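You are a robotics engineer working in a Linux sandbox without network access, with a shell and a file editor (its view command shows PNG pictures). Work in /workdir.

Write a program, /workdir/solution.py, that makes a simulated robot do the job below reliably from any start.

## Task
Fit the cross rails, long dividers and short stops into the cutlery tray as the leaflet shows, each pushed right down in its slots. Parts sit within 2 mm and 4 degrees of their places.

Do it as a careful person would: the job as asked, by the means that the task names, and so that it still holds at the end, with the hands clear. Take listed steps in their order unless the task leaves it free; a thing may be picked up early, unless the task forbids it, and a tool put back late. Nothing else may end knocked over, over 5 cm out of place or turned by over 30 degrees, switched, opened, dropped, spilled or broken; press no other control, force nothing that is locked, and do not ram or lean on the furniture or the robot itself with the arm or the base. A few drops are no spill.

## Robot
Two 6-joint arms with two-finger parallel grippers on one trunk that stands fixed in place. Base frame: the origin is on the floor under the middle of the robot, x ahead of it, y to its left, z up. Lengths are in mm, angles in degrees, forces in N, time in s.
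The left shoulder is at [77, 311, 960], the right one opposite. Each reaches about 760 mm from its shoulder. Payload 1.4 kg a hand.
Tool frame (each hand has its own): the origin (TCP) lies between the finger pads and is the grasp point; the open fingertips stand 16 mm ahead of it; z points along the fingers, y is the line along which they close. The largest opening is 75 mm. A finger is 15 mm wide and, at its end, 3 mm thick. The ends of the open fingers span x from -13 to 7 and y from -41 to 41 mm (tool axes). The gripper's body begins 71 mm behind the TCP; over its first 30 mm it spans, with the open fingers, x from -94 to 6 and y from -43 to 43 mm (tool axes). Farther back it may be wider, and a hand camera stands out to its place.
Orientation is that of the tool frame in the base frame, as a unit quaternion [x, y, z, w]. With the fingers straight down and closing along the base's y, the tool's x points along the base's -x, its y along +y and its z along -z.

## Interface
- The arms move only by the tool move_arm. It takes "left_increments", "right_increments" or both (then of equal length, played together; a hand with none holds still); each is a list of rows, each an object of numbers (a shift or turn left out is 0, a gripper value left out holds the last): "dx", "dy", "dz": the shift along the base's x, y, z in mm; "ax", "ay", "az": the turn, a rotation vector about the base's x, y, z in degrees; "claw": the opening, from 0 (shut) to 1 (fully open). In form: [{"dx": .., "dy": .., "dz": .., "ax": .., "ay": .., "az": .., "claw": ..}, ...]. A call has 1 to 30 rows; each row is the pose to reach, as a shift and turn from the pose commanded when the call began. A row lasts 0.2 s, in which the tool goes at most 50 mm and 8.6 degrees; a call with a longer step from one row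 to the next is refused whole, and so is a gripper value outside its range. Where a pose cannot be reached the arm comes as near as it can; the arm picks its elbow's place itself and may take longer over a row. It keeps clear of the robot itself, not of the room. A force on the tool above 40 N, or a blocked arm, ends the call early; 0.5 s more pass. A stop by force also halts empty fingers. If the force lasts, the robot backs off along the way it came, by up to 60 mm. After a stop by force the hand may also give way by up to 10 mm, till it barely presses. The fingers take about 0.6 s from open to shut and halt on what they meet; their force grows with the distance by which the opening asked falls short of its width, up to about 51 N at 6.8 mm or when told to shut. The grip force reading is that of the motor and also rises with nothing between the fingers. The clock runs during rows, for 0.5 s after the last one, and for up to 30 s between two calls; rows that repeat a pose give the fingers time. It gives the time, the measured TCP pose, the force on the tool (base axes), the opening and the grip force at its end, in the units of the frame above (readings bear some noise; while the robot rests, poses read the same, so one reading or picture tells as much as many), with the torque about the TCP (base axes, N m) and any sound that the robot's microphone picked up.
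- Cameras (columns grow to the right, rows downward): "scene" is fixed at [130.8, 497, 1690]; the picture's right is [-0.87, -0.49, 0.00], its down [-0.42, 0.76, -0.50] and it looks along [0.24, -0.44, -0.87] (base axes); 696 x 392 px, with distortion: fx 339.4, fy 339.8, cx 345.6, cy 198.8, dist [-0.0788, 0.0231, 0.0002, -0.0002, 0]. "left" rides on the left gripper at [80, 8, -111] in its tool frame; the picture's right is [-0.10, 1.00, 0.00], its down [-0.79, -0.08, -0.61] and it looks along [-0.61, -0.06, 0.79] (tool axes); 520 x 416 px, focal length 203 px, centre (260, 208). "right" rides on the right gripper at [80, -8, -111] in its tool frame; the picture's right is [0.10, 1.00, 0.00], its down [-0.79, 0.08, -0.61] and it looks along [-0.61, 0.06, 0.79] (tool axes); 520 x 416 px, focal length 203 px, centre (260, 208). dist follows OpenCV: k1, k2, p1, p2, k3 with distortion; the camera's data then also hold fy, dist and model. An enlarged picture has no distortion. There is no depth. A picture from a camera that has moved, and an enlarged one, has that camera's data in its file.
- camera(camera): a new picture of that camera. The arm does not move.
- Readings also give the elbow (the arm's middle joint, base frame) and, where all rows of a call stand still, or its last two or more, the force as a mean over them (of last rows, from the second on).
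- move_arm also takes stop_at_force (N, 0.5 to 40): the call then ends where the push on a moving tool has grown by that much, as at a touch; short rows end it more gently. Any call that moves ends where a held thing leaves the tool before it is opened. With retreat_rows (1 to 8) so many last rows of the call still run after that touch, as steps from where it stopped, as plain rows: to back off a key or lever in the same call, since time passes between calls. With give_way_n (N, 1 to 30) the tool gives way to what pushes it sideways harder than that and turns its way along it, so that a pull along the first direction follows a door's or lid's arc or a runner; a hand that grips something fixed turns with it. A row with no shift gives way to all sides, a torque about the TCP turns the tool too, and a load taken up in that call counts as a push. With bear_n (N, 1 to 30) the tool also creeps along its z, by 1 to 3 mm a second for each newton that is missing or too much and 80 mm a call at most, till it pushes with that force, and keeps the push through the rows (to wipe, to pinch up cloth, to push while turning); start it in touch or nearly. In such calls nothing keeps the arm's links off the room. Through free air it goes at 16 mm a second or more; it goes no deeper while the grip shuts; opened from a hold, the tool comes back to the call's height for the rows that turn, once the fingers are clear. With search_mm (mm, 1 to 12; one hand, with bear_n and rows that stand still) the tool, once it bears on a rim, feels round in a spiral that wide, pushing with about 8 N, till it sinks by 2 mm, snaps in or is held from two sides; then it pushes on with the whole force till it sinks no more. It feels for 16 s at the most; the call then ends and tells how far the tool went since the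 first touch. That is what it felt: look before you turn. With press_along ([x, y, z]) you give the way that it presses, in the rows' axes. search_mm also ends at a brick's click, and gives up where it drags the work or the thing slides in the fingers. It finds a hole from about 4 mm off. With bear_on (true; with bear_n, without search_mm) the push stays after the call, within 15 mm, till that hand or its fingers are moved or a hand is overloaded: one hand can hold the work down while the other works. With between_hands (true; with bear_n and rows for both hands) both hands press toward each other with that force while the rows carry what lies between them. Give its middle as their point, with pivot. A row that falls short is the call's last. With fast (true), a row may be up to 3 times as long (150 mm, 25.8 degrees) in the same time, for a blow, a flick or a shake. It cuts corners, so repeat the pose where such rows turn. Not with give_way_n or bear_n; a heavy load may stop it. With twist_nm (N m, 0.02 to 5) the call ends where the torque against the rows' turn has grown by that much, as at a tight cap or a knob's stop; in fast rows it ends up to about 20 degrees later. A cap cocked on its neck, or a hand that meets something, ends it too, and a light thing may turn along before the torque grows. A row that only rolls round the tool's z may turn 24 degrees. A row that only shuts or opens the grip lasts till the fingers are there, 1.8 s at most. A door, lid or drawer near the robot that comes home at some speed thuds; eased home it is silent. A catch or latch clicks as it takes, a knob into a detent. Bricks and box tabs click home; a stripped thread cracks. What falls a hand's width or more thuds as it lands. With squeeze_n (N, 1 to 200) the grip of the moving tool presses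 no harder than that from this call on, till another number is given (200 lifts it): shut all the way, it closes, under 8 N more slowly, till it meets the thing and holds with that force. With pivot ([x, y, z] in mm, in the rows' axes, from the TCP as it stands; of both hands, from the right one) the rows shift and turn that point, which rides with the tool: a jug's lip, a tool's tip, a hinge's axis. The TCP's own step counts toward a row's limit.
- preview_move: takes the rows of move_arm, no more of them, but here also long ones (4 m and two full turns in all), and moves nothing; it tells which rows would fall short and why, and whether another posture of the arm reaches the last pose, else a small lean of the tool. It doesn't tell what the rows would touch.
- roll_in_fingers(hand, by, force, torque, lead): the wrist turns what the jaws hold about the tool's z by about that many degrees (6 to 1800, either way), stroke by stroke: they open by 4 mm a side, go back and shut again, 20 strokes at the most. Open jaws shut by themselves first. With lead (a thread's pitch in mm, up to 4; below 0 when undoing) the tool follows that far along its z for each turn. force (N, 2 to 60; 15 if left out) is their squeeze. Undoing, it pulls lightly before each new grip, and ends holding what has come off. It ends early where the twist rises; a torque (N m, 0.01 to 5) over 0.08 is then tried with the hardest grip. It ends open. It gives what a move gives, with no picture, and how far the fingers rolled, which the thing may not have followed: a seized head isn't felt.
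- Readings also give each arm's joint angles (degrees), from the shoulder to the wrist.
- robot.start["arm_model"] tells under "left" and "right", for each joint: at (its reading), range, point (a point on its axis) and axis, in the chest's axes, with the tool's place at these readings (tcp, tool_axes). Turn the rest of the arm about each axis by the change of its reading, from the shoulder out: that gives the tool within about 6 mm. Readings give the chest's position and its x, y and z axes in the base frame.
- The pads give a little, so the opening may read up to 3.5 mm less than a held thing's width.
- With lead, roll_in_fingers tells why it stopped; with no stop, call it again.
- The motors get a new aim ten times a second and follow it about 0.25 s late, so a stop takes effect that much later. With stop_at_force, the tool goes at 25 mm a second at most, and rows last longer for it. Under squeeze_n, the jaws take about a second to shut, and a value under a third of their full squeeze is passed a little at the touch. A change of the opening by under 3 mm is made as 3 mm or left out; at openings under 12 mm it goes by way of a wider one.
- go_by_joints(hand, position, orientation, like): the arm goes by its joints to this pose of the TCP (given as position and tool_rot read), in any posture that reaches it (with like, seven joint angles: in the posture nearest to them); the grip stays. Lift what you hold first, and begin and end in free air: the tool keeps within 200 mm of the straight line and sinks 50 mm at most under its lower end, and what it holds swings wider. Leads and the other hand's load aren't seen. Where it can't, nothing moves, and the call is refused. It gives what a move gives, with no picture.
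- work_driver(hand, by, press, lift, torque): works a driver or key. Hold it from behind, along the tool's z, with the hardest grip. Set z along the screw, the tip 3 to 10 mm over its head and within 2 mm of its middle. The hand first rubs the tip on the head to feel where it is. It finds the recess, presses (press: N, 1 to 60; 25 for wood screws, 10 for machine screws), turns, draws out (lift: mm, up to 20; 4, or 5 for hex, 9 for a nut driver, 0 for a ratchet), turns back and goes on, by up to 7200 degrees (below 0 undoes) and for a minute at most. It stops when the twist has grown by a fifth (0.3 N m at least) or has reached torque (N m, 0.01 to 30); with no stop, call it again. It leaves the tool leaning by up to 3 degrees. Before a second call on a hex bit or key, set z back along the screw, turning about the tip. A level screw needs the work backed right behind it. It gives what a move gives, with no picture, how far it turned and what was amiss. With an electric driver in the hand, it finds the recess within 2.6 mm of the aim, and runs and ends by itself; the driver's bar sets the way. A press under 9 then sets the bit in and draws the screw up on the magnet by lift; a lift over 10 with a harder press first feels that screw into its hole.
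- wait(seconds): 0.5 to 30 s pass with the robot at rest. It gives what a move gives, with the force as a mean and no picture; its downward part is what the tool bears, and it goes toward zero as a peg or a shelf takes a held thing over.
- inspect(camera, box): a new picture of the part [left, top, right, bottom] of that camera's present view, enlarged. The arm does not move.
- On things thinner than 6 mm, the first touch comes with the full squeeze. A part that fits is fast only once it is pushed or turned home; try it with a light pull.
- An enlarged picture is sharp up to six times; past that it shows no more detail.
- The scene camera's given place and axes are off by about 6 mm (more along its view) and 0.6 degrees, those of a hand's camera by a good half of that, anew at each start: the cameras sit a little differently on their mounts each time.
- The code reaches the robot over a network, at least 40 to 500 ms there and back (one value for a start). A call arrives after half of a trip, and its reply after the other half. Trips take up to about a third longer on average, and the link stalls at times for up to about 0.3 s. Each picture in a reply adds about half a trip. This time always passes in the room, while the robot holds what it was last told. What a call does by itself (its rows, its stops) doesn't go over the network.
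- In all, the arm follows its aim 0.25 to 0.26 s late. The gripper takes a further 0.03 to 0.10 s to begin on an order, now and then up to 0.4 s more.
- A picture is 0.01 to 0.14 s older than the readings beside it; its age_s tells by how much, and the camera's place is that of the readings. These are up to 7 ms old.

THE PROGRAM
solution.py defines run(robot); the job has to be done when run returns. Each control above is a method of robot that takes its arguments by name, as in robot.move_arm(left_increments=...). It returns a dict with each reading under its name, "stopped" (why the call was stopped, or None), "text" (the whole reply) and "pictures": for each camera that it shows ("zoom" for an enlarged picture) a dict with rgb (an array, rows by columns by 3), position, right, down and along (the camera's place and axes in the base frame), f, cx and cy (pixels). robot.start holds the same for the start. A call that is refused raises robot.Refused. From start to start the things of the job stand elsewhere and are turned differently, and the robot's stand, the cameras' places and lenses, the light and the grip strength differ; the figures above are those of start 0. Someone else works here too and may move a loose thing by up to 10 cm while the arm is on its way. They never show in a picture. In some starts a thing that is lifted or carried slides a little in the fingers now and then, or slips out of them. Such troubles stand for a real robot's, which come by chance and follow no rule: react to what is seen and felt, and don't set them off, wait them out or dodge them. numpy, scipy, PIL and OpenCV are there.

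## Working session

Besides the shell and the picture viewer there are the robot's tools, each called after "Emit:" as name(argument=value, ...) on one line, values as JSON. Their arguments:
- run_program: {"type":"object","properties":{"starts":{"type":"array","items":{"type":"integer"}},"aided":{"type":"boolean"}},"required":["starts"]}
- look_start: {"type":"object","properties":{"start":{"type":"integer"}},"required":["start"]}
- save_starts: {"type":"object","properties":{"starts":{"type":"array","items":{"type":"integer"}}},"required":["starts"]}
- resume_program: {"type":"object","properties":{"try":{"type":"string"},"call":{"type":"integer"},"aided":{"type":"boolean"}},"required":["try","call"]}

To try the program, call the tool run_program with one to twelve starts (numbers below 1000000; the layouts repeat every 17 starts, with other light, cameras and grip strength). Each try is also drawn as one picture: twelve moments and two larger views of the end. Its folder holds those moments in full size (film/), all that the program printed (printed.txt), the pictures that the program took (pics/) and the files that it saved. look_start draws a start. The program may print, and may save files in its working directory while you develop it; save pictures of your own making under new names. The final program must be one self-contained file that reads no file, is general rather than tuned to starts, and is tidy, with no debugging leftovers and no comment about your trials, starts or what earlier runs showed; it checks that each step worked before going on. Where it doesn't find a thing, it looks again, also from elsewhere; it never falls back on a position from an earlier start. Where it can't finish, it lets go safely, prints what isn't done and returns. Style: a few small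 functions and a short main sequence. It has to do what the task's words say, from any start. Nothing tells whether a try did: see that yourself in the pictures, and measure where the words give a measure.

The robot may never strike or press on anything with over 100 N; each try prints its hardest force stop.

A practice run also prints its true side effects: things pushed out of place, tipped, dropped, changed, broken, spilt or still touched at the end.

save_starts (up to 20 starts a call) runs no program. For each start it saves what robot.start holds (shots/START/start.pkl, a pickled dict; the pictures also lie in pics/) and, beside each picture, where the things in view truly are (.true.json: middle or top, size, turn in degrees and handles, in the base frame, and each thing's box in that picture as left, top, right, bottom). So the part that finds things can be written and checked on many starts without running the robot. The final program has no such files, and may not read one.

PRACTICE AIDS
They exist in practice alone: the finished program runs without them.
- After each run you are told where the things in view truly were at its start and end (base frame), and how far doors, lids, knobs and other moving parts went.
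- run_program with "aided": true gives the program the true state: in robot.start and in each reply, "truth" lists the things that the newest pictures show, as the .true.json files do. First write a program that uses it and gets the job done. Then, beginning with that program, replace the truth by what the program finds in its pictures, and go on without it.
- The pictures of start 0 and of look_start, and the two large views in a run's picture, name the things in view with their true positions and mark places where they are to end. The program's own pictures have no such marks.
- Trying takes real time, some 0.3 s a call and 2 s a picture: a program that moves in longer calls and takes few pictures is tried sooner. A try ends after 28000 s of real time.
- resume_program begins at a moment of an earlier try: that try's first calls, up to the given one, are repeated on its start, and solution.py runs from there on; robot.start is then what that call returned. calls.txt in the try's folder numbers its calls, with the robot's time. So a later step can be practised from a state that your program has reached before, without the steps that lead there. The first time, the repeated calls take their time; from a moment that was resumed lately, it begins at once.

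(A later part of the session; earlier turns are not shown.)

Emit:
run_program(starts=[5,2,1,8,12,10], aided=true)

```text
start 5: the program ran to its end; ended at 694 s after 319 calls; force stops 0; side effects: none; picture: runs/020_start5/film.png
truly, at the start (base frame, mm): cutlery tray middle [445.0, 35.0, 768.0], turned -90.0 degrees; cross rail middle [445.0, -120.0, 756.0], turned 0.0 degrees; cross rail middle [445.0, -160.0, 756.0], turned 0.0 degrees; long divider middle [445.0, -200.0, 770.0], turned -90.0 degrees; long divider middle [445.0, -240.0, 770.0], turned -90.0 degrees; long divider middle [434.0, -307.0, 765.0], turned -87.0 degrees; short stop middle [363.0, 207.0, 770.0], turned -90.0 degrees; short stop middle [418.0, 207.0, 770.0], turned -90.0 degrees; short stop middle [473.0, 207.0, 770.0], turned -90.0 degrees; short stop middle [528.0, 207.0, 770.0], turned -90.0 degrees; brown mailer right inner wall middle [395.0, 334.0, 741.0], turned to 0.0 degrees (shut 90.0, open 0.0); brown mailer right wall top middle [395.0, 367.0, 741.0], turned to 0.0 degrees (shut 90.0, open 0.0); brown mailer right front ear middle [309.0, 410.0, 741.0], turned to -0.0 degrees (shut 90.0, open 0.0); brown mailer right outer wall middle [395.0, 401.0, 741.0], turned to -0.0 degrees (shut 90.0, open 0.0); brown mailer right back ear middle [481.0, 410.0, 741.0], turned to 0.0 degrees (shut 90.0, open 0.0)
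truly, at the end (base frame, mm): cutlery tray middle [447.0, 68.0, 768.0], turned -97.0 degrees; cross rail middle [397.0, 81.0, 782.0], turned 106.0 degrees; cross rail middle [374.0, 41.0, 779.0], turned 37.0 degrees; long divider middle [453.0, 120.0, 796.0], turned -97.0 degrees; long divider middle [445.0, -240.0, 770.0], turned -90.0 degrees; long divider middle [446.0, -302.0, 765.0], turned -86.0 degrees; short stop middle [336.0, 248.0, 743.0], turned -90.0 degrees; short stop middle [416.0, 239.0, 768.0], turned -89.0 degrees; short stop middle [473.0, 207.0, 770.0], turned -90.0 degrees; short stop middle [562.0, 221.0, 753.0], turned -94.0 degrees; brown mailer right inner wall middle [395.0, 334.0, 741.0], turned to 0.0 degrees (shut 90.0, open 0.0); brown mailer right wall top middle [395.0, 367.0, 741.0], turned to 0.0 degrees (shut 90.0, open 0.0); brown mailer right outer wall middle [395.0, 401.0, 741.0], turned to -0.0 degrees (shut 90.0, open 0.0); brown mailer right front ear middle [309.0, 410.0, 741.0], turned to -0.0 degrees (shut 90.0, open 0.0); brown mailer right back ear middle [481.0, 410.0, 741.0], turned to 0.0 degrees (shut 90.0, open 0.0); brown mailer front wall middle [308.0, 520.0, 741.0], turned to 0.0 degrees (shut 90.0, open 0.0)
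truly, parts that move: brown mailer right inner wall turns from 90 (shut) to 0 (open) degrees: 0 at the start, 0 to 0 on the way, 0 at the end; brown mailer right wall top turns from 90 (shut) to 0 (open) degrees: 0 at the start, 0 to 0 on the way, 0 at the end; brown mailer right front ear turns from 90 (shut) to 0 (open) degrees: -0 at the start, -0 to -0 on the way, -0 at the end; brown mailer right outer wall turns from 90 (shut) to 0 (open) degrees: -0 at the start, -0 to -0 on the way, -0 at the end; brown mailer right back ear turns from 90 (shut) to 0 (open) degrees: 0 at the start, 0 to 0 on the way, 0 at the end; brown mailer front wall turns from 90 (shut) to 0 (open) degrees: 0 at the start, 0 to 0 on the way, 0 at the end; brown mailer right lid wing turns from 90 (shut) to 0 (open) degrees: 0 at the start, 0 to 0 on the way, 0 at the end; brown mailer lid turns from 90 (shut) to 0 (open) degrees: -0 at the start, -0 to -0 on the way, -0 at the end
[125] A cross rail went into its slots, but the cameras do not confirm that it stayed there.
[160] Trying again: neither camera sees the tray.
[230] Trying again: neither camera sees the tray.

start 2: the program ran to its end; ended at 563 s after 305 calls; force stops 0; side effects: none; picture: runs/020_start2/film.png
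truly, at the start (base frame, mm): cutlery tray middle [445.0, 35.0, 768.0], turned -90.0 degrees; cross rail middle [445.0, -120.0, 756.0], turned 0.0 degrees; cross rail middle [445.0, -160.0, 756.0], turned 0.0 degrees; long divider middle [445.0, -200.0, 770.0], turned -90.0 degrees; long divider middle [445.0, -240.0, 770.0], turned -90.0 degrees; long divider middle [450.0, -307.0, 765.0], turned -91.0 degrees; short stop middle [363.0, 207.0, 770.0], turned -90.0 degrees; short stop middle [418.0, 207.0, 770.0], turned -90.0 degrees; short stop middle [473.0, 207.0, 770.0], turned -90.0 degrees; short stop middle [528.0, 207.0, 770.0], turned -90.0 degrees; brown mailer right inner wall middle [395.0, 334.0, 741.0], turned to 0.0 degrees (shut 90.0, open 0.0); brown mailer right wall top middle [395.0, 367.0, 741.0], turned to 0.0 degrees (shut 90.0, open 0.0); brown mailer right front ear middle [309.0, 410.0, 741.0], turned to -0.0 degrees (shut 90.0, open 0.0); brown mailer right outer wall middle [395.0, 401.0, 741.0], turned to -0.0 degrees (shut 90.0, open 0.0); brown mailer right back ear middle [481.0, 410.0, 741.0], turned to 0.0 degrees (shut 90.0, open 0.0)
truly, at the end (base frame, mm): cutlery tray middle [445.0, 35.0, 768.0], turned -90.0 degrees; cross rail middle [355.0, 35.0, 757.0], turned 90.0 degrees; cross rail middle [436.0, -124.0, 757.0], turned 0.0 degrees; long divider middle [445.0, 86.0, 772.0], turned -90.0 degrees; long divider middle [444.0, -17.0, 772.0], turned -90.0 degrees; long divider middle [437.0, 14.0, 775.0], turned 180.0 degrees; short stop middle [481.0, -44.0, 806.0], turned -90.0 degrees; short stop middle [527.0, 112.0, 783.0], turned -90.0 degrees; short stop middle [517.0, 112.0, 783.0], turned -90.0 degrees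; short stop middle [528.0, 207.0, 770.0], turned -90.0 degrees; cutlery tray leaflet middle [759.0, 0.0, 873.0], turned -97.0 degrees; brown mailer right inner wall middle [395.0, 334.0, 741.0], turned to 0.0 degrees (shut 90.0, open 0.0); brown mailer right wall top middle [395.0, 367.0, 741.0], turned to 0.0 degrees (shut 90.0, open 0.0); brown mailer right outer wall middle [395.0, 401.0, 741.0], turned to -0.0 degrees (shut 90.0, open 0.0); brown mailer right back ear middle [481.0, 410.0, 741.0], turned to 0.0 degrees (shut 90.0, open 0.0); brown mailer right lid wing middle [568.0, 420.0, 741.0], turned to 0.0 degrees (shut 90.0, open 0.0)
truly, parts that move: brown mailer right inner wall turns from 90 (shut) to 0 (open) degrees: 0 at the start, 0 to 0 on the way, 0 at the end; brown mailer right wall top turns from 90 (shut) to 0 (open) degrees: 0 at the start, 0 to 0 on the way, 0 at the end; brown mailer right front ear turns from 90 (shut) to 0 (open) degrees: -0 at the start, -0 to -0 on the way, -0 at the end; brown mailer right outer wall turns from 90 (shut) to 0 (open) degrees: -0 at the start, -0 to -0 on the way, -0 at the end; brown mailer right back ear turns from 90 (shut) to 0 (open) degrees: 0 at the start, 0 to 0 on the way, 0 at the end; brown mailer front wall turns from 90 (shut) to 0 (open) degrees: 0 at the start, 0 to 0 on the way, 0 at the end; brown mailer right lid wing turns from 90 (shut) to 0 (open) degrees: 0 at the start, 0 to 0 on the way, 0 at the end

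start 1: the program ran to its end; ended at 616 s after 301 calls; force stops 0; side effects: none; picture: runs/020_start1/film.png
truly, at the start (base frame, mm): cutlery tray middle [345.0, -165.0, 768.0], turned -90.0 degrees; cross rail middle [345.0, -320.0, 756.0], turned 0.0 degrees; cross rail middle [345.0, -360.0, 756.0], turned 0.0 degrees; long divider middle [345.0, -400.0, 770.0], turned -90.0 degrees; long divider middle [345.0, -440.0, 770.0], turned -90.0 degrees; long divider middle [385.0, -504.0, 765.0], turned -89.0 degrees; short stop middle [263.0, 7.0, 770.0], turned -90.0 degrees; short stop middle [318.0, 7.0, 770.0], turned -90.0 degrees; short stop middle [373.0, 7.0, 770.0], turned -90.0 degrees; short stop middle [428.0, 7.0, 770.0], turned -90.0 degrees; brown mailer right inner wall middle [295.0, 134.0, 741.0], turned to 0.0 degrees (shut 90.0, open 0.0); brown mailer right wall top middle [295.0, 167.0, 741.0], turned to 0.0 degrees (shut 90.0, open 0.0); brown mailer right outer wall middle [295.0, 201.0, 741.0], turned to -0.0 degrees (shut 90.0, open 0.0); brown mailer right front ear middle [209.0, 210.0, 741.0], turned to -0.0 degrees (shut 90.0, open 0.0); brown mailer right back ear middle [381.0, 210.0, 741.0], turned to 0.0 degrees (shut 90.0, open 0.0); brown mailer right lid wing middle [468.0, 220.0, 741.0], turned to 0.0 degrees (shut 90.0, open 0.0)
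truly, at the end (base frame, mm): cutlery tray middle [345.0, -165.0, 768.0], turned -90.0 degrees; cross rail middle [255.0, -165.0, 757.0], turned 90.0 degrees; cross rail middle [344.0, -360.0, 756.0], turned 0.0 degrees; long divider middle [353.0, -143.0, 784.0], turned -180.0 degrees; long divider middle [345.0, -114.0, 772.0], turned -90.0 degrees; long divider middle [387.0, -501.0, 765.0], turned -89.0 degrees; short stop middle [263.0, 7.0, 770.0], turned -90.0 degrees; short stop middle [432.0, -88.0, 760.0], turned -180.0 degrees; short stop middle [418.0, -89.0, 797.0], turned -103.0 degrees; short stop middle [449.0, -92.0, 789.0], turned -109.0 degrees; brown mailer right inner wall middle [295.0, 134.0, 741.0], turned to 0.0 degrees (shut 90.0, open 0.0); brown mailer right wall top middle [295.0, 167.0, 741.0], turned to 0.0 degrees (shut 90.0, open 0.0); brown mailer right back ear middle [381.0, 210.0, 741.0], turned to 0.0 degrees (shut 90.0, open 0.0); brown mailer right outer wall middle [295.0, 201.0, 741.0], turned to -0.0 degrees (shut 90.0, open 0.0); brown mailer right lid wing middle [468.0, 220.0, 741.0], turned to 0.0 degrees (shut 90.0, open 0.0); brown mailer right front ear middle [209.0, 210.0, 741.0], turned to -0.0 degrees (shut 90.0, open 0.0)
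truly, parts that move: brown mailer right inner wall turns from 90 (shut) to 0 (open) degrees: 0 at the start, 0 to 0 on the way, 0 at the end; brown mailer right wall top turns from 90 (shut) to 0 (open) degrees: 0 at the start, 0 to 0 on the way, 0 at the end; brown mailer right outer wall turns from 90 (shut) to 0 (open) degrees: -0 at the start, -0 to -0 on the way, -0 at the end; brown mailer right front ear turns from 90 (shut) to 0 (open) degrees: -0 at the start, -0 to -0 on the way, -0 at the end; brown mailer right back ear turns from 90 (shut) to 0 (open) degrees: 0 at the start, 0 to 0 on the way, 0 at the end; brown mailer right lid wing turns from 90 (shut) to 0 (open) degrees: 0 at the start, 0 to 0 on the way, 0 at the end; brown mailer back wall turns from 90 (shut) to 0 (open) degrees: -0 at the start, -0 to -0 on the way, -0 at the end; brown mailer left outer wall turns from 90 (shut) to 0 (open) degrees: -0 at the start, -0 to -0 on the way, -0 at the end
[193] Trying again: a long divider does not go into its slots.

start 8: the program ran to its end; ended at 505 s after 263 calls; force stops 0; side effects: none; picture: runs/020_start8/film.png
truly, at the start (base frame, mm): cutlery tray middle [445.0, 35.0, 768.0], turned -90.0 degrees; cross rail middle [445.0, -120.0, 756.0], turned 0.0 degrees; cross rail middle [445.0, -160.0, 756.0], turned 0.0 degrees; long divider middle [445.0, -200.0, 770.0], turned -90.0 degrees; long divider middle [445.0, -240.0, 770.0], turned -90.0 degrees; long divider middle [445.0, -280.0, 770.0], turned -90.0 degrees; short stop middle [363.0, 207.0, 770.0], turned -90.0 degrees; short stop middle [418.0, 207.0, 770.0], turned -90.0 degrees; short stop middle [473.0, 207.0, 770.0], turned -90.0 degrees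; short stop middle [528.0, 207.0, 770.0], turned -90.0 degrees; brown mailer front wall middle [308.0, 520.0, 741.0], turned to 0.0 degrees (shut 90.0, open 0.0); brown mailer right front ear middle [309.0, 410.0, 741.0], turned to -0.0 degrees (shut 90.0, open 0.0); brown mailer middle [395.0, 520.0, 741.0], turned -90.0 degrees; brown mailer right outer wall middle [395.0, 401.0, 741.0], turned to -0.0 degrees (shut 90.0, open 0.0); brown mailer left front ear middle [309.0, 630.0, 741.0], turned to -0.0 degrees (shut 90.0, open 0.0); brown mailer right wall top middle [395.0, 367.0, 741.0], turned to 0.0 degrees (shut 90.0, open 0.0)
truly, at the end (base frame, mm): cutlery tray middle [445.0, 35.0, 768.0], turned -90.0 degrees; cross rail middle [445.0, -120.0, 756.0], turned 0.0 degrees; cross rail middle [436.0, -149.0, 758.0], turned -6.0 degrees; long divider middle [445.0, 86.0, 771.0], turned -90.0 degrees; long divider middle [438.0, -186.0, 778.0], turned -90.0 degrees; long divider middle [443.0, -16.0, 772.0], turned -90.0 degrees; short stop middle [482.0, -44.0, 806.0], turned -90.0 degrees; short stop middle [443.0, 175.0, 753.0], turned -80.0 degrees; short stop middle [475.0, 208.0, 770.0], turned -90.0 degrees; short stop middle [524.0, 113.0, 783.0], turned -91.0 degrees; cutlery tray leaflet middle [757.0, -97.0, 873.0], turned -88.0 degrees; brown mailer right inner wall middle [395.0, 334.0, 741.0], turned to 0.0 degrees (shut 90.0, open 0.0); brown mailer right wall top middle [395.0, 367.0, 741.0], turned to 0.0 degrees (shut 90.0, open 0.0); brown mailer right outer wall middle [395.0, 401.0, 741.0], turned to -0.0 degrees (shut 90.0, open 0.0); brown mailer right back ear middle [481.0, 410.0, 741.0], turned to 0.0 degrees (shut 90.0, open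 0.0); brown mailer right lid wing middle [568.0, 420.0, 741.0], turned to 0.0 degrees (shut 90.0, open 0.0)
truly, parts that move: brown mailer front wall turns from 90 (shut) to 0 (open) degrees: 0 at the start, 0 to 0 on the way, 0 at the end; brown mailer right front ear turns from 90 (shut) to 0 (open) degrees: -0 at the start, -0 to -0 on the way, -0 at the end; brown mailer right outer wall turns from 90 (shut) to 0 (open) degrees: -0 at the start, -0 to -0 on the way, -0 at the end; brown mailer left front ear turns from 90 (shut) to 0 (open) degrees: -0 at the start, -0 to -0 on the way, -0 at the end; brown mailer right wall top turns from 90 (shut) to 0 (open) degrees: 0 at the start, 0 to 0 on the way, 0 at the end; brown mailer right inner wall turns from 90 (shut) to 0 (open) degrees: 0 at the start, 0 to 0 on the way, 0 at the end; brown mailer right back ear turns from 90 (shut) to 0 (open) degrees: 0 at the start, 0 to 0 on the way, 0 at the end; brown mailer right lid wing turns from 90 (shut) to 0 (open) degrees: 0 at the start, 0 to 0 on the way, 0 at the end
[58] Trying again: the hand does not get to a cross rail.

start 12: the program ran to its end; ended at 542 s after 260 calls; force stops 0; side effects: cutlery divider2 on the floor; picture: runs/020_start12/film.png
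truly, at the start (base frame, mm): cutlery tray middle [345.0, -165.0, 768.0], turned -90.0 degrees; cross rail middle [345.0, -320.0, 756.0], turned 0.0 degrees; cross rail middle [345.0, -360.0, 756.0], turned 0.0 degrees; long divider middle [345.0, -400.0, 770.0], turned -90.0 degrees; long divider middle [345.0, -440.0, 770.0], turned -90.0 degrees; long divider middle [384.0, -501.0, 765.0], turned -86.0 degrees; short stop middle [263.0, 7.0, 770.0], turned -90.0 degrees; short stop middle [318.0, 7.0, 770.0], turned -90.0 degrees; short stop middle [373.0, 7.0, 770.0], turned -90.0 degrees; short stop middle [428.0, 7.0, 770.0], turned -90.0 degrees; brown mailer right inner wall middle [295.0, 134.0, 741.0], turned to 0.0 degrees (shut 90.0, open 0.0); brown mailer right wall top middle [295.0, 167.0, 741.0], turned to 0.0 degrees (shut 90.0, open 0.0); brown mailer right outer wall middle [295.0, 201.0, 741.0], turned to -0.0 degrees (shut 90.0, open 0.0); brown mailer right front ear middle [209.0, 210.0, 741.0], turned to -0.0 degrees (shut 90.0, open 0.0); brown mailer right back ear middle [381.0, 210.0, 741.0], turned to 0.0 degrees (shut 90.0, open 0.0); brown mailer right lid wing middle [468.0, 221.0, 741.0], turned to 0.0 degrees (shut 90.0, open 0.0)
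truly, at the end (base frame, mm): cutlery tray middle [345.0, -165.0, 768.0], turned -90.0 degrees; cross rail middle [255.0, -165.0, 757.0], turned 90.0 degrees; cross rail middle [333.0, -364.0, 757.0], turned 0.0 degrees; long divider middle [344.0, -113.0, 772.0], turned -90.0 degrees; long divider middle [341.0, -424.0, 756.0], turned -137.0 degrees; short stop middle [263.0, 7.0, 770.0], turned -90.0 degrees; short stop middle [352.0, -145.0, 749.0], turned -90.0 degrees; short stop middle [439.0, -132.0, 770.0], turned -82.0 degrees; short stop middle [424.0, -88.0, 783.0], turned -89.0 degrees; brown mailer right inner wall middle [295.0, 134.0, 741.0], turned to 0.0 degrees (shut 90.0, open 0.0); brown mailer right wall top middle [295.0, 167.0, 741.0], turned to 0.0 degrees (shut 90.0, open 0.0); brown mailer right outer wall middle [295.0, 201.0, 741.0], turned to -0.0 degrees (shut 90.0, open 0.0); cutlery tray leaflet middle [626.0, -248.0, 873.0], turned -94.0 degrees; brown mailer right front ear middle [209.0, 210.0, 741.0], turned to -0.0 degrees (shut 90.0, open 0.0); brown mailer right back ear middle [381.0, 210.0, 741.0], turned to 0.0 degrees (shut 90.0, open 0.0); brown mailer right lid wing middle [468.0, 221.0, 741.0], turned to 0.0 degrees (shut 90.0, open 0.0)
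truly, parts that move: brown mailer right inner wall turns from 90 (shut) to 0 (open) degrees: 0 at the start, 0 to 0 on the way, 0 at the end; brown mailer right wall top turns from 90 (shut) to 0 (open) degrees: 0 at the start, 0 to 0 on the way, 0 at the end; brown mailer right outer wall turns from 90 (shut) to 0 (open) degrees: -0 at the start, -0 to -0 on the way, -0 at the end; brown mailer right front ear turns from 90 (shut) to 0 (open) degrees: -0 at the start, -0 to -0 on the way, -0 at the end; brown mailer right back ear turns from 90 (shut) to 0 (open) degrees: 0 at the start, 0 to 0 on the way, 0 at the end; brown mailer right lid wing turns from 90 (shut) to 0 (open) degrees: 0 at the start, 0 to 0 on the way, 0 at the end; brown mailer back wall turns from 90 (shut) to 0 (open) degrees: -0 at the start, -0 to -0 on the way, -0 at the end; brown mailer left lid wing turns from 90 (shut) to 0 (open) degrees: 0 at the start, 0 to 0 on the way, 0 at the end
[159] Trying again: a long divider is not where it stood.

start 10: the program ran to its end; ended at 561 s after 303 calls; force stops 0; side effects: none; picture: runs/020_start10/film.png
truly, at the start (base frame, mm): cutlery tray middle [445.0, 35.0, 768.0], turned -90.0 degrees; cross rail middle [445.0, -120.0, 756.0], turned 0.0 degrees; cross rail middle [445.0, -160.0, 756.0], turned 0.0 degrees; long divider middle [445.0, -200.0, 770.0], turned -90.0 degrees; long divider middle [445.0, -240.0, 770.0], turned -90.0 degrees; long divider middle [462.0, -307.0, 765.0], turned -90.0 degrees; short stop middle [363.0, 207.0, 770.0], turned -90.0 degrees; short stop middle [418.0, 207.0, 770.0], turned -90.0 degrees; short stop middle [473.0, 207.0, 770.0], turned -90.0 degrees; short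 stop middle [528.0, 207.0, 770.0], turned -90.0 degrees; brown mailer front wall middle [308.0, 520.0, 741.0], turned to 0.0 degrees (shut 90.0, open 0.0); brown mailer right front ear middle [309.0, 410.0, 741.0], turned to -0.0 degrees (shut 90.0, open 0.0); brown mailer middle [395.0, 520.0, 741.0], turned -90.0 degrees; brown mailer right outer wall middle [395.0, 401.0, 741.0], turned to -0.0 degrees (shut 90.0, open 0.0); brown mailer right wall top middle [395.0, 367.0, 741.0], turned to 0.0 degrees (shut 90.0, open 0.0); brown mailer left front ear middle [309.0, 630.0, 741.0], turned to -0.0 degrees (shut 90.0, open 0.0)
truly, at the end (base frame, mm): cutlery tray middle [445.0, 35.0, 768.0], turned -90.0 degrees; cross rail middle [355.0, 35.0, 757.0], turned 90.0 degrees; cross rail middle [426.0, -156.0, 757.0], turned 0.0 degrees; long divider middle [445.0, -17.0, 771.0], turned -90.0 degrees; long divider middle [444.0, 35.0, 771.0], turned -90.0 degrees; long divider middle [445.0, 86.0, 772.0], turned -90.0 degrees; short stop middle [395.0, 116.0, 811.0], turned -101.0 degrees; short stop middle [525.0, 112.0, 783.0], turned -90.0 degrees; short stop middle [473.0, 207.0, 770.0], turned -90.0 degrees; short stop middle [517.0, 112.0, 783.0], turned -90.0 degrees; brown mailer right inner wall middle [395.0, 334.0, 741.0], turned to 0.0 degrees (shut 90.0, open 0.0); brown mailer right wall top middle [395.0, 367.0, 741.0], turned to 0.0 degrees (shut 90.0, open 0.0); brown mailer right outer wall middle [395.0, 401.0, 741.0], turned to -0.0 degrees (shut 90.0, open 0.0); brown mailer right back ear middle [481.0, 410.0, 741.0], turned to 0.0 degrees (shut 90.0, open 0.0); brown mailer right front ear middle [309.0, 410.0, 741.0], turned to -0.0 degrees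 (shut 90.0, open 0.0); cutlery tray leaflet middle [758.0, 27.0, 873.0], turned -86.0 degrees
truly, parts that move: brown mailer front wall turns from 90 (shut) to 0 (open) degrees: 0 at the start, 0 to 0 on the way, 0 at the end; brown mailer right front ear turns from 90 (shut) to 0 (open) degrees: -0 at the start, -0 to -0 on the way, -0 at the end; brown mailer right outer wall turns from 90 (shut) to 0 (open) degrees: -0 at the start, -0 to -0 on the way, -0 at the end; brown mailer right wall top turns from 90 (shut) to 0 (open) degrees: 0 at the start, 0 to 0 on the way, 0 at the end; brown mailer left front ear turns from 90 (shut) to 0 (open) degrees: -0 at the start, -0 to -0 on the way, -0 at the end; brown mailer right inner wall turns from 90 (shut) to 0 (open) degrees: 0 at the start, 0 to 0 on the way, 0 at the end; brown mailer right back ear turns from 90 (shut) to 0 (open) degrees: 0 at the start, 0 to 0 on the way, 0 at the end; brown mailer right lid wing turns from 90 (shut) to 0 (open) degrees: 0 at the start, 0 to 0 on the way, 0 at the end
```

```bash
cd /workdir; ls; ls dev dev/src; wc -l dev/src/*.py dev/*.py; grep -E "INJECTED|DROPPED" runs/020_*/log.txt
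```

```text
dev
pics
runs
shots
solution.py
start0
dev:
base.py
build.py
data.py
dbg.py
draw.py
ed.py
exp1.py
exp2.py
exp3.py
exp5.py
exp6.py
exp7.py
full.py
inject.py
kin.py
mont.py
plans.py
sim.py
src
st.py
util.py
vis.py

dev/src:
a_geometry.py
b_vision.py
b_wsearch.py
c_arm.py
d_cell.py
d_survey.py
e_plan.py
f_skills.py
g_main.py
   146 dev/src/a_geometry.py
   168 dev/src/b_vision.py
    98 dev/src/b_wsearch.py
   232 dev/src/c_arm.py
   165 dev/src/d_cell.py
   101 dev/src/d_survey.py
    85 dev/src/e_plan.py
   245 dev/src/f_skills.py
    63 dev/src/g_main.py
    41 dev/base.py
    12 dev/build.py
    17 dev/data.py
   149 dev/dbg.py
    24 dev/draw.py
     6 dev/ed.py
    78 dev/exp1.py
    32 dev/exp2.py
    56 dev/exp3.py
    23 dev/exp5.py
     5 dev/exp6.py
    36 dev/exp7.py
     1 dev/full.py
    36 dev/inject.py
    60 dev/kin.py
    12 dev/mont.py
    14 dev/plans.py
    65 dev/sim.py
    19 dev/st.py
    22 dev/util.py
   246 dev/vis.py
  2257 total
runs/020_start1/log.txt:INJECTED drop at [  -4. -196.   76.    0.    1.    0.]
runs/020_start1/log.txt:DROPPED cross rail 47 [358.0, -381.0, 828.0] [([345.0, -165.0, 768.0], -90.0, 0, [740.0, 796.0]), ([345.0, -320.0, 756.0], 0.0, 0, [745.0, 767.0]), ([344.0, -360.0, 756.0], 0.0, 0, [745.0, 767.0])]
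runs/020_start1/log.txt:INJECTED drop at [-0. -1. 80.  0. -0. -0.]
runs/020_start1/log.txt:DROPPED long divider 119 [368.0, -185.0, 845.0] [([345.0, -165.0, 768.0], -90.0, 0, [740.0, 796.0]), ([352.0, -142.0, 783.0], -180.0, 90, [764.0, 803.0]), ([344.0, -114.0, 771.0], -90.0, 0, [746.0, 796.0]), ([385.0, -504.0, 765.0], -89.0, 0, [740.0, 790.0])]
runs/020_start1/log.txt:INJECTED drop at [80. 80. 80. -1. -1. 90.]
runs/020_start1/log.txt:DROPPED short stop 167 [443.0, -102.0, 848.0] [([345.0, -165.0, 768.0], -90.0, 0, [740.0, 796.0]), ([263.0, 7.0, 770.0], -90.0, 0, [745.0, 795.0]), ([432.0, -88.0, 761.0], -180.0, 62, [746.0, 775.0]), ([373.0, 7.0, 770.0], -90.0, 0, [745.0, 795.0]), ([428.0, 7.0, 770.0], -90.0, 0, [745.0, 795.0])]
runs/020_start1/log.txt:INJECTED drop at [81. 79. 65. -0. -1. 90.]
runs/020_start1/log.txt:DROPPED short stop 179 [445.0, -107.0, 833.0] [([345.0, -165.0, 768.0], -90.0, 0, [740.0, 796.0]), ([263.0, 7.0, 770.0], -90.0, 0, [745.0, 795.0]), ([432.0, -88.0, 760.0], -180.0, 62, [746.0, 775.0]), ([373.0, 7.0, 770.0], -90.0, 0, [745.0, 795.0]), ([425.0, -89.0, 798.0], -90.0, 4, [771.0, 824.0])]
runs/020_start1/log.txt:INJECTED drop at [82. 76. 26.  1.  2. 90.]
runs/020_start1/log.txt:DROPPED short stop 203 [447.0, -110.0, 794.0] [([345.0, -165.0, 768.0], -90.0, 0, [740.0, 796.0]), ([263.0, 7.0, 770.0], -90.0, 0, [745.0, 795.0]), ([432.0, -88.0, 760.0], -180.0, 63, [746.0, 774.0]), ([418.0, -89.0, 797.0], -103.0, 4, [771.0, 824.0]), ([449.0, -92.0, 789.0], -109.0, 83, [771.0, 808.0])]
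runs/020_start10/log.txt:INJECTED drop at [ -28. -121.   78.    0.    0.   34.]
runs/020_start10/log.txt:DROPPED cross rail 46 [436.0, -82.0, 830.0] [([445.0, 35.0, 768.0], -90.0, 0, [740.0, 796.0]), ([445.0, -120.0, 756.0], 0.0, 0, [745.0, 767.0]), ([426.0, -156.0, 757.0], 0.0, 53, [747.0, 768.0])]
runs/020_start10/log.txt:INJECTED drop at [ 3.  0. 61. -0. -0.  0.]
runs/020_start10/log.txt:DROPPED long divider 126 [467.0, 40.0, 827.0] [([445.0, 35.0, 768.0], -90.0, 0, [740.0, 796.0]), ([445.0, -200.0, 770.0], -90.0, 0, [745.0, 795.0]), ([444.0, 35.0, 771.0], -90.0, 0, [746.0, 796.0]), ([445.0, 86.0, 771.0], -90.0, 0, [746.0, 796.0])]
runs/020_start10/log.txt:INJECTED drop at [81. 77. 58.  0. -0. 90.]
runs/020_start10/log.txt:DROPPED short stop 173 [540.0, 121.0, 825.0] [([445.0, 35.0, 768.0], -90.0, 0, [740.0, 796.0]), ([363.0, 207.0, 770.0], -90.0, 0, [745.0, 795.0]), ([418.0, 207.0, 770.0], -90.0, 0, [745.0, 795.0]), ([473.0, 207.0, 770.0], -90.0, 0, [745.0, 795.0]), ([524.0, 112.0, 783.0], -90.0, 0, [758.0, 808.0])]
runs/020_start10/log.txt:INJECTED drop at [80. 77. 60.  0.  0. 90.]
runs/020_start10/log.txt:DROPPED short stop 191 [539.0, 121.0, 828.0] [([445.0, 35.0, 768.0], -90.0, 0, [740.0, 796.0]), ([363.0, 207.0, 770.0], -90.0, 0, [745.0, 795.0]), ([525.0, 112.0, 783.0], -90.0, 0, [758.0, 808.0]), ([473.0, 207.0, 770.0], -90.0, 0, [745.0, 795.0]), ([517.0, 112.0, 783.0], -90.0, 0, [758.0, 808.0])]
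runs/020_start10/log.txt:INJECTED drop at [-6.  5. 74. -0.  0. 90.]
runs/020_start10/log.txt:DROPPED short stop 199 [454.0, 46.0, 842.0] [([445.0, 35.0, 768.0], -90.0, 0, [740.0, 796.0]), ([395.0, 116.0, 811.0], -101.0, 56, [774.0, 848.0]), ([525.0, 112.0, 783.0], -90.0, 0, [758.0, 808.0]), ([473.0, 207.0, 770.0], -90.0, 0, [745.0, 795.0]), ([517.0, 112.0, 783.0], -90.0, 0, [758.0, 808.0])]
runs/020_start12/log.txt:INJECTED drop at [  -9. -181.   76.   -0.    1.    6.]
runs/020_start12/log.txt:DROPPED cross rail 61 [335.0, -347.0, 828.0] [([345.0, -165.0, 768.0], -90.0, 0, [740.0, 796.0]), ([345.0, -320.0, 756.0], 0.0, 0, [745.0, 767.0]), ([336.0, -393.0, 765.0], 0.0, 155, [752.0, 777.0])]
runs/020_start12/log.txt:INJECTED drop at [  -4. -274.   78.    0.    1.    0.]
runs/020_start12/log.txt:DROPPED long divider 130 [341.0, -438.0, 843.0] [([345.0, -165.0, 768.0], -90.0, 0, [740.0, 796.0]), ([344.0, -114.0, 771.0], -90.0, 0, [746.0, 796.0]), ([341.0, -424.0, 756.0], -137.0, 90, [753.0, 759.0]), ([686.0, -761.0, 3.0], -93.0, 90, [0.0, 6.0])]
runs/020_start12/log.txt:INJECTED drop at [81. 79. 66. -0. -1. 90.]
runs/020_start12/log.txt:DROPPED short stop 144 [429.0, -89.0, 834.0] [([345.0, -165.0, 768.0], -90.0, 0, [740.0, 796.0]), ([263.0, 7.0, 770.0], -90.0, 0, [745.0, 795.0]), ([318.0, 7.0, 770.0], -90.0, 0, [745.0, 795.0]), ([373.0, 7.0, 770.0], -90.0, 0, [745.0, 795.0]), ([423.0, -87.0, 783.0], -90.0, 0, [758.0, 808.0])]
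runs/020_start12/log.txt:INJECTED drop at [33. 25. 53.  0.  0. 90.]
runs/020_start12/log.txt:DROPPED short stop 160 [381.0, -141.0, 821.0] [([345.0, -165.0, 768.0], -90.0, 0, [740.0, 796.0]), ([263.0, 7.0, 770.0], -90.0, 0, [745.0, 795.0]), ([379.0, -143.0, 773.0], -90.0, 6, [746.0, 801.0]), ([373.0, 7.0, 770.0], -90.0, 0, [745.0, 795.0]), ([423.0, -87.0, 783.0], -90.0, 0, [758.0, 808.0])]
runs/020_start12/log.txt:INJECTED drop at [33. 25. 53.  0.  0. 90.]
runs/020_start12/log.txt:DROPPED short stop 176 [381.0, -142.0, 821.0] [([345.0, -165.0, 768.0], -90.0, 0, [740.0, 796.0]), ([263.0, 7.0, 770.0], -90.0, 0, [745.0, 795.0]), ([352.0, -145.0, 749.0], -90.0, 90, [746.0, 752.0]), ([439.0, -132.0, 770.0], -82.0, 82, [741.0, 799.0]), ([424.0, -88.0, 783.0], -89.0, 0, [758.0, 808.0])]
runs/020_start2/log.txt:INJECTED drop at [ -0. -83.  80.  -0.  -0.  50.]
runs/020_start2/log.txt:DROPPED cross rail 77 [449.0, -51.0, 832.0] [([445.0, 35.0, 768.0], -90.0, 0, [740.0, 796.0]), ([355.0, 35.0, 757.0], 90.0, 0, [746.0, 768.0]), ([436.0, -124.0, 757.0], 0.0, 67, [748.0, 766.0])]
runs/020_start2/log.txt:INJECTED drop at [ 1. -1. 80.  0. -0.  0.]
runs/020_start2/log.txt:DROPPED long divider 118 [453.0, 32.0, 846.0] [([445.0, 35.0, 768.0], -90.0, 0, [740.0, 796.0]), ([445.0, 86.0, 771.0], -90.0, 0, [746.0, 796.0]), ([445.0, -240.0, 770.0], -90.0, 0, [745.0, 795.0]), ([438.0, 36.0, 797.0], -90.0, 10, [746.0, 847.0])]
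runs/020_start2/log.txt:INJECTED drop at [74. 89. 41.  4. -1. 91.]
runs/020_start2/log.txt:DROPPED short stop 177 [526.0, 119.0, 808.0] [([445.0, 35.0, 768.0], -90.0, 0, [740.0, 796.0]), ([363.0, 207.0, 770.0], -90.0, 0, [745.0, 795.0]), ([418.0, 207.0, 770.0], -90.0, 0, [745.0, 795.0]), ([522.0, 112.0, 783.0], -90.0, 0, [758.0, 808.0]), ([528.0, 207.0, 770.0], -90.0, 0, [745.0, 795.0])]
runs/020_start2/log.txt:INJECTED drop at [76. 81. 49.  2. -0. 90.]
runs/020_start2/log.txt:DROPPED short stop 195 [527.0, 112.0, 816.0] [([445.0, 35.0, 768.0], -90.0, 0, [740.0, 796.0]), ([363.0, 207.0, 770.0], -90.0, 0, [745.0, 795.0]), ([527.0, 112.0, 783.0], -90.0, 0, [758.0, 808.0]), ([517.0, 112.0, 783.0], -90.0, 0, [758.0, 808.0]), ([528.0, 207.0, 770.0], -90.0, 0, [745.0, 795.0])]
runs/020_start2/log.txt:INJECTED drop at [ 36. -77.  62.  -0.  -0.  90.]
runs/020_start2/log.txt:DROPPED short stop 207 [487.0, -48.0, 829.0] [([445.0, 35.0, 768.0], -90.0, 0, [740.0, 796.0]), ([481.0, -44.0, 806.0], -90.0, 44, [768.0, 843.0]), ([527.0, 112.0, 783.0], -90.0, 0, [758.0, 808.0]), ([517.0, 112.0, 783.0], -90.0, 0, [758.0, 808.0]), ([528.0, 207.0, 770.0], -90.0, 0, [745.0, 795.0])]
runs/020_start5/log.txt:INJECTED drop at [-72. -29.  80.   0.  -0.  75.]
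runs/020_start5/log.txt:DROPPED cross rail 48 [371.0, -1.0, 832.0] [([445.0, 35.0, 768.0], -90.0, 0, [740.0, 796.0]), ([445.0, -120.0, 756.0], 0.0, 0, [745.0, 767.0]), ([365.0, -5.0, 780.0], 46.0, 93, [746.0, 813.0])]
runs/020_start5/log.txt:INJECTED drop at [-4. 46. 30. -1.  1.  0.]
runs/020_start5/log.txt:DROPPED long divider 156 [449.0, 104.0, 796.0] [([447.0, 68.0, 768.0], -97.0, 0, [740.0, 796.0]), ([453.0, 120.0, 796.0], -97.0, 10, [746.0, 845.0]), ([445.0, -240.0, 770.0], -90.0, 0, [745.0, 795.0]), ([434.0, -307.0, 765.0], -87.0, 0, [740.0, 790.0])]
runs/020_start5/log.txt:INJECTED drop at [ 58. 148.  73.   1.   0.  97.]
runs/020_start5/log.txt:DROPPED short stop 172 [518.0, 203.0, 840.0] [([447.0, 68.0, 768.0], -97.0, 0, [740.0, 796.0]), ([336.0, 248.0, 743.0], -90.0, 90, [740.0, 746.0]), ([418.0, 234.0, 768.0], -91.0, 10, [739.0, 798.0]), ([473.0, 207.0, 770.0], -90.0, 0, [745.0, 795.0]), ([562.0, 221.0, 753.0], -94.0, 116, [739.0, 767.0])]
runs/020_start5/log.txt:INJECTED drop at [ 0. 74. 79. -1.  0. 91.]
runs/020_start5/log.txt:DROPPED short stop 182 [453.0, 136.0, 846.0] [([447.0, 68.0, 768.0], -97.0, 0, [740.0, 796.0]), ([336.0, 248.0, 743.0], -90.0, 90, [740.0, 746.0]), ([416.0, 239.0, 768.0], -89.0, 10, [739.0, 797.0]), ([473.0, 207.0, 770.0], -90.0, 0, [745.0, 795.0]), ([562.0, 221.0, 753.0], -94.0, 116, [739.0, 767.0])]
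runs/020_start5/log.txt:DROPPED short stop 190 [355.0, 188.0, 775.0] [([447.0, 68.0, 768.0], -97.0, 0, [740.0, 796.0]), ([336.0, 248.0, 743.0], -90.0, 90, [740.0, 746.0]), ([416.0, 239.0, 768.0], -89.0, 10, [739.0, 797.0]), ([473.0, 207.0, 770.0], -90.0, 0, [745.0, 795.0]), ([562.0, 221.0, 753.0], -94.0, 116, [739.0, 767.0])]
runs/020_start8/log.txt:INJECTED drop at [ -13. -167.   77.    0.    1.   14.]
runs/020_start8/log.txt:DROPPED cross rail 59 [411.0, -127.0, 829.0] [([445.0, 35.0, 768.0], -90.0, 0, [740.0, 796.0]), ([445.0, -120.0, 756.0], 0.0, 0, [745.0, 767.0]), ([436.0, -149.0, 758.0], -6.0, 90, [753.0, 763.0])]
runs/020_start8/log.txt:INJECTED drop at [   4. -126.   80.    0.   -0.   -0.]
runs/020_start8/log.txt:DROPPED long divider 99 [432.0, -84.0, 845.0] [([445.0, 35.0, 768.0], -90.0, 0, [740.0, 796.0]), ([445.0, 87.0, 771.0], -90.0, 0, [746.0, 796.0]), ([438.0, -186.0, 778.0], -90.0, 0, [753.0, 803.0]), ([445.0, -280.0, 770.0], -90.0, 0, [745.0, 795.0])]
runs/020_start8/log.txt:INJECTED drop at [78. 78. 58.  0.  0. 90.]
runs/020_start8/log.txt:DROPPED short stop 146 [508.0, 118.0, 825.0] [([445.0, 35.0, 768.0], -90.0, 0, [740.0, 796.0]), ([363.0, 207.0, 770.0], -90.0, 0, [745.0, 795.0]), ([418.0, 207.0, 770.0], -90.0, 0, [745.0, 795.0]), ([473.0, 207.0, 770.0], -90.0, 0, [745.0, 795.0]), ([524.0, 113.0, 783.0], -91.0, 0, [758.0, 808.0])]
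runs/020_start8/log.txt:INJECTED drop at [58. 98. 81. -0.  0. 90.]
runs/020_start8/log.txt:DROPPED short stop 154 [485.0, 137.0, 849.0] [([445.0, 35.0, 768.0], -90.0, 0, [740.0, 796.0]), ([363.0, 207.0, 770.0], -90.0, 0, [745.0, 795.0]), ([443.0, 175.0, 753.0], -80.0, 86, [737.0, 769.0]), ([475.0, 208.0, 770.0], -90.0, 7, [745.0, 795.0]), ([524.0, 113.0, 783.0], -91.0, 0, [758.0, 808.0])]
runs/020_start8/log.txt:INJECTED drop at [ 37. -77.  59.   0.  -0.  90.]
runs/020_start8/log.txt:DROPPED short stop 170 [463.0, -39.0, 827.0] [([445.0, 35.0, 768.0], -90.0, 0, [740.0, 796.0]), ([482.0, -44.0, 806.0], -90.0, 44, [768.0, 843.0]), ([443.0, 175.0, 753.0], -80.0, 86, [737.0, 769.0]), ([475.0, 208.0, 770.0], -90.0, 7, [745.0, 795.0]), ([524.0, 113.0, 783.0], -91.0, 0, [758.0, 808.0])]
```

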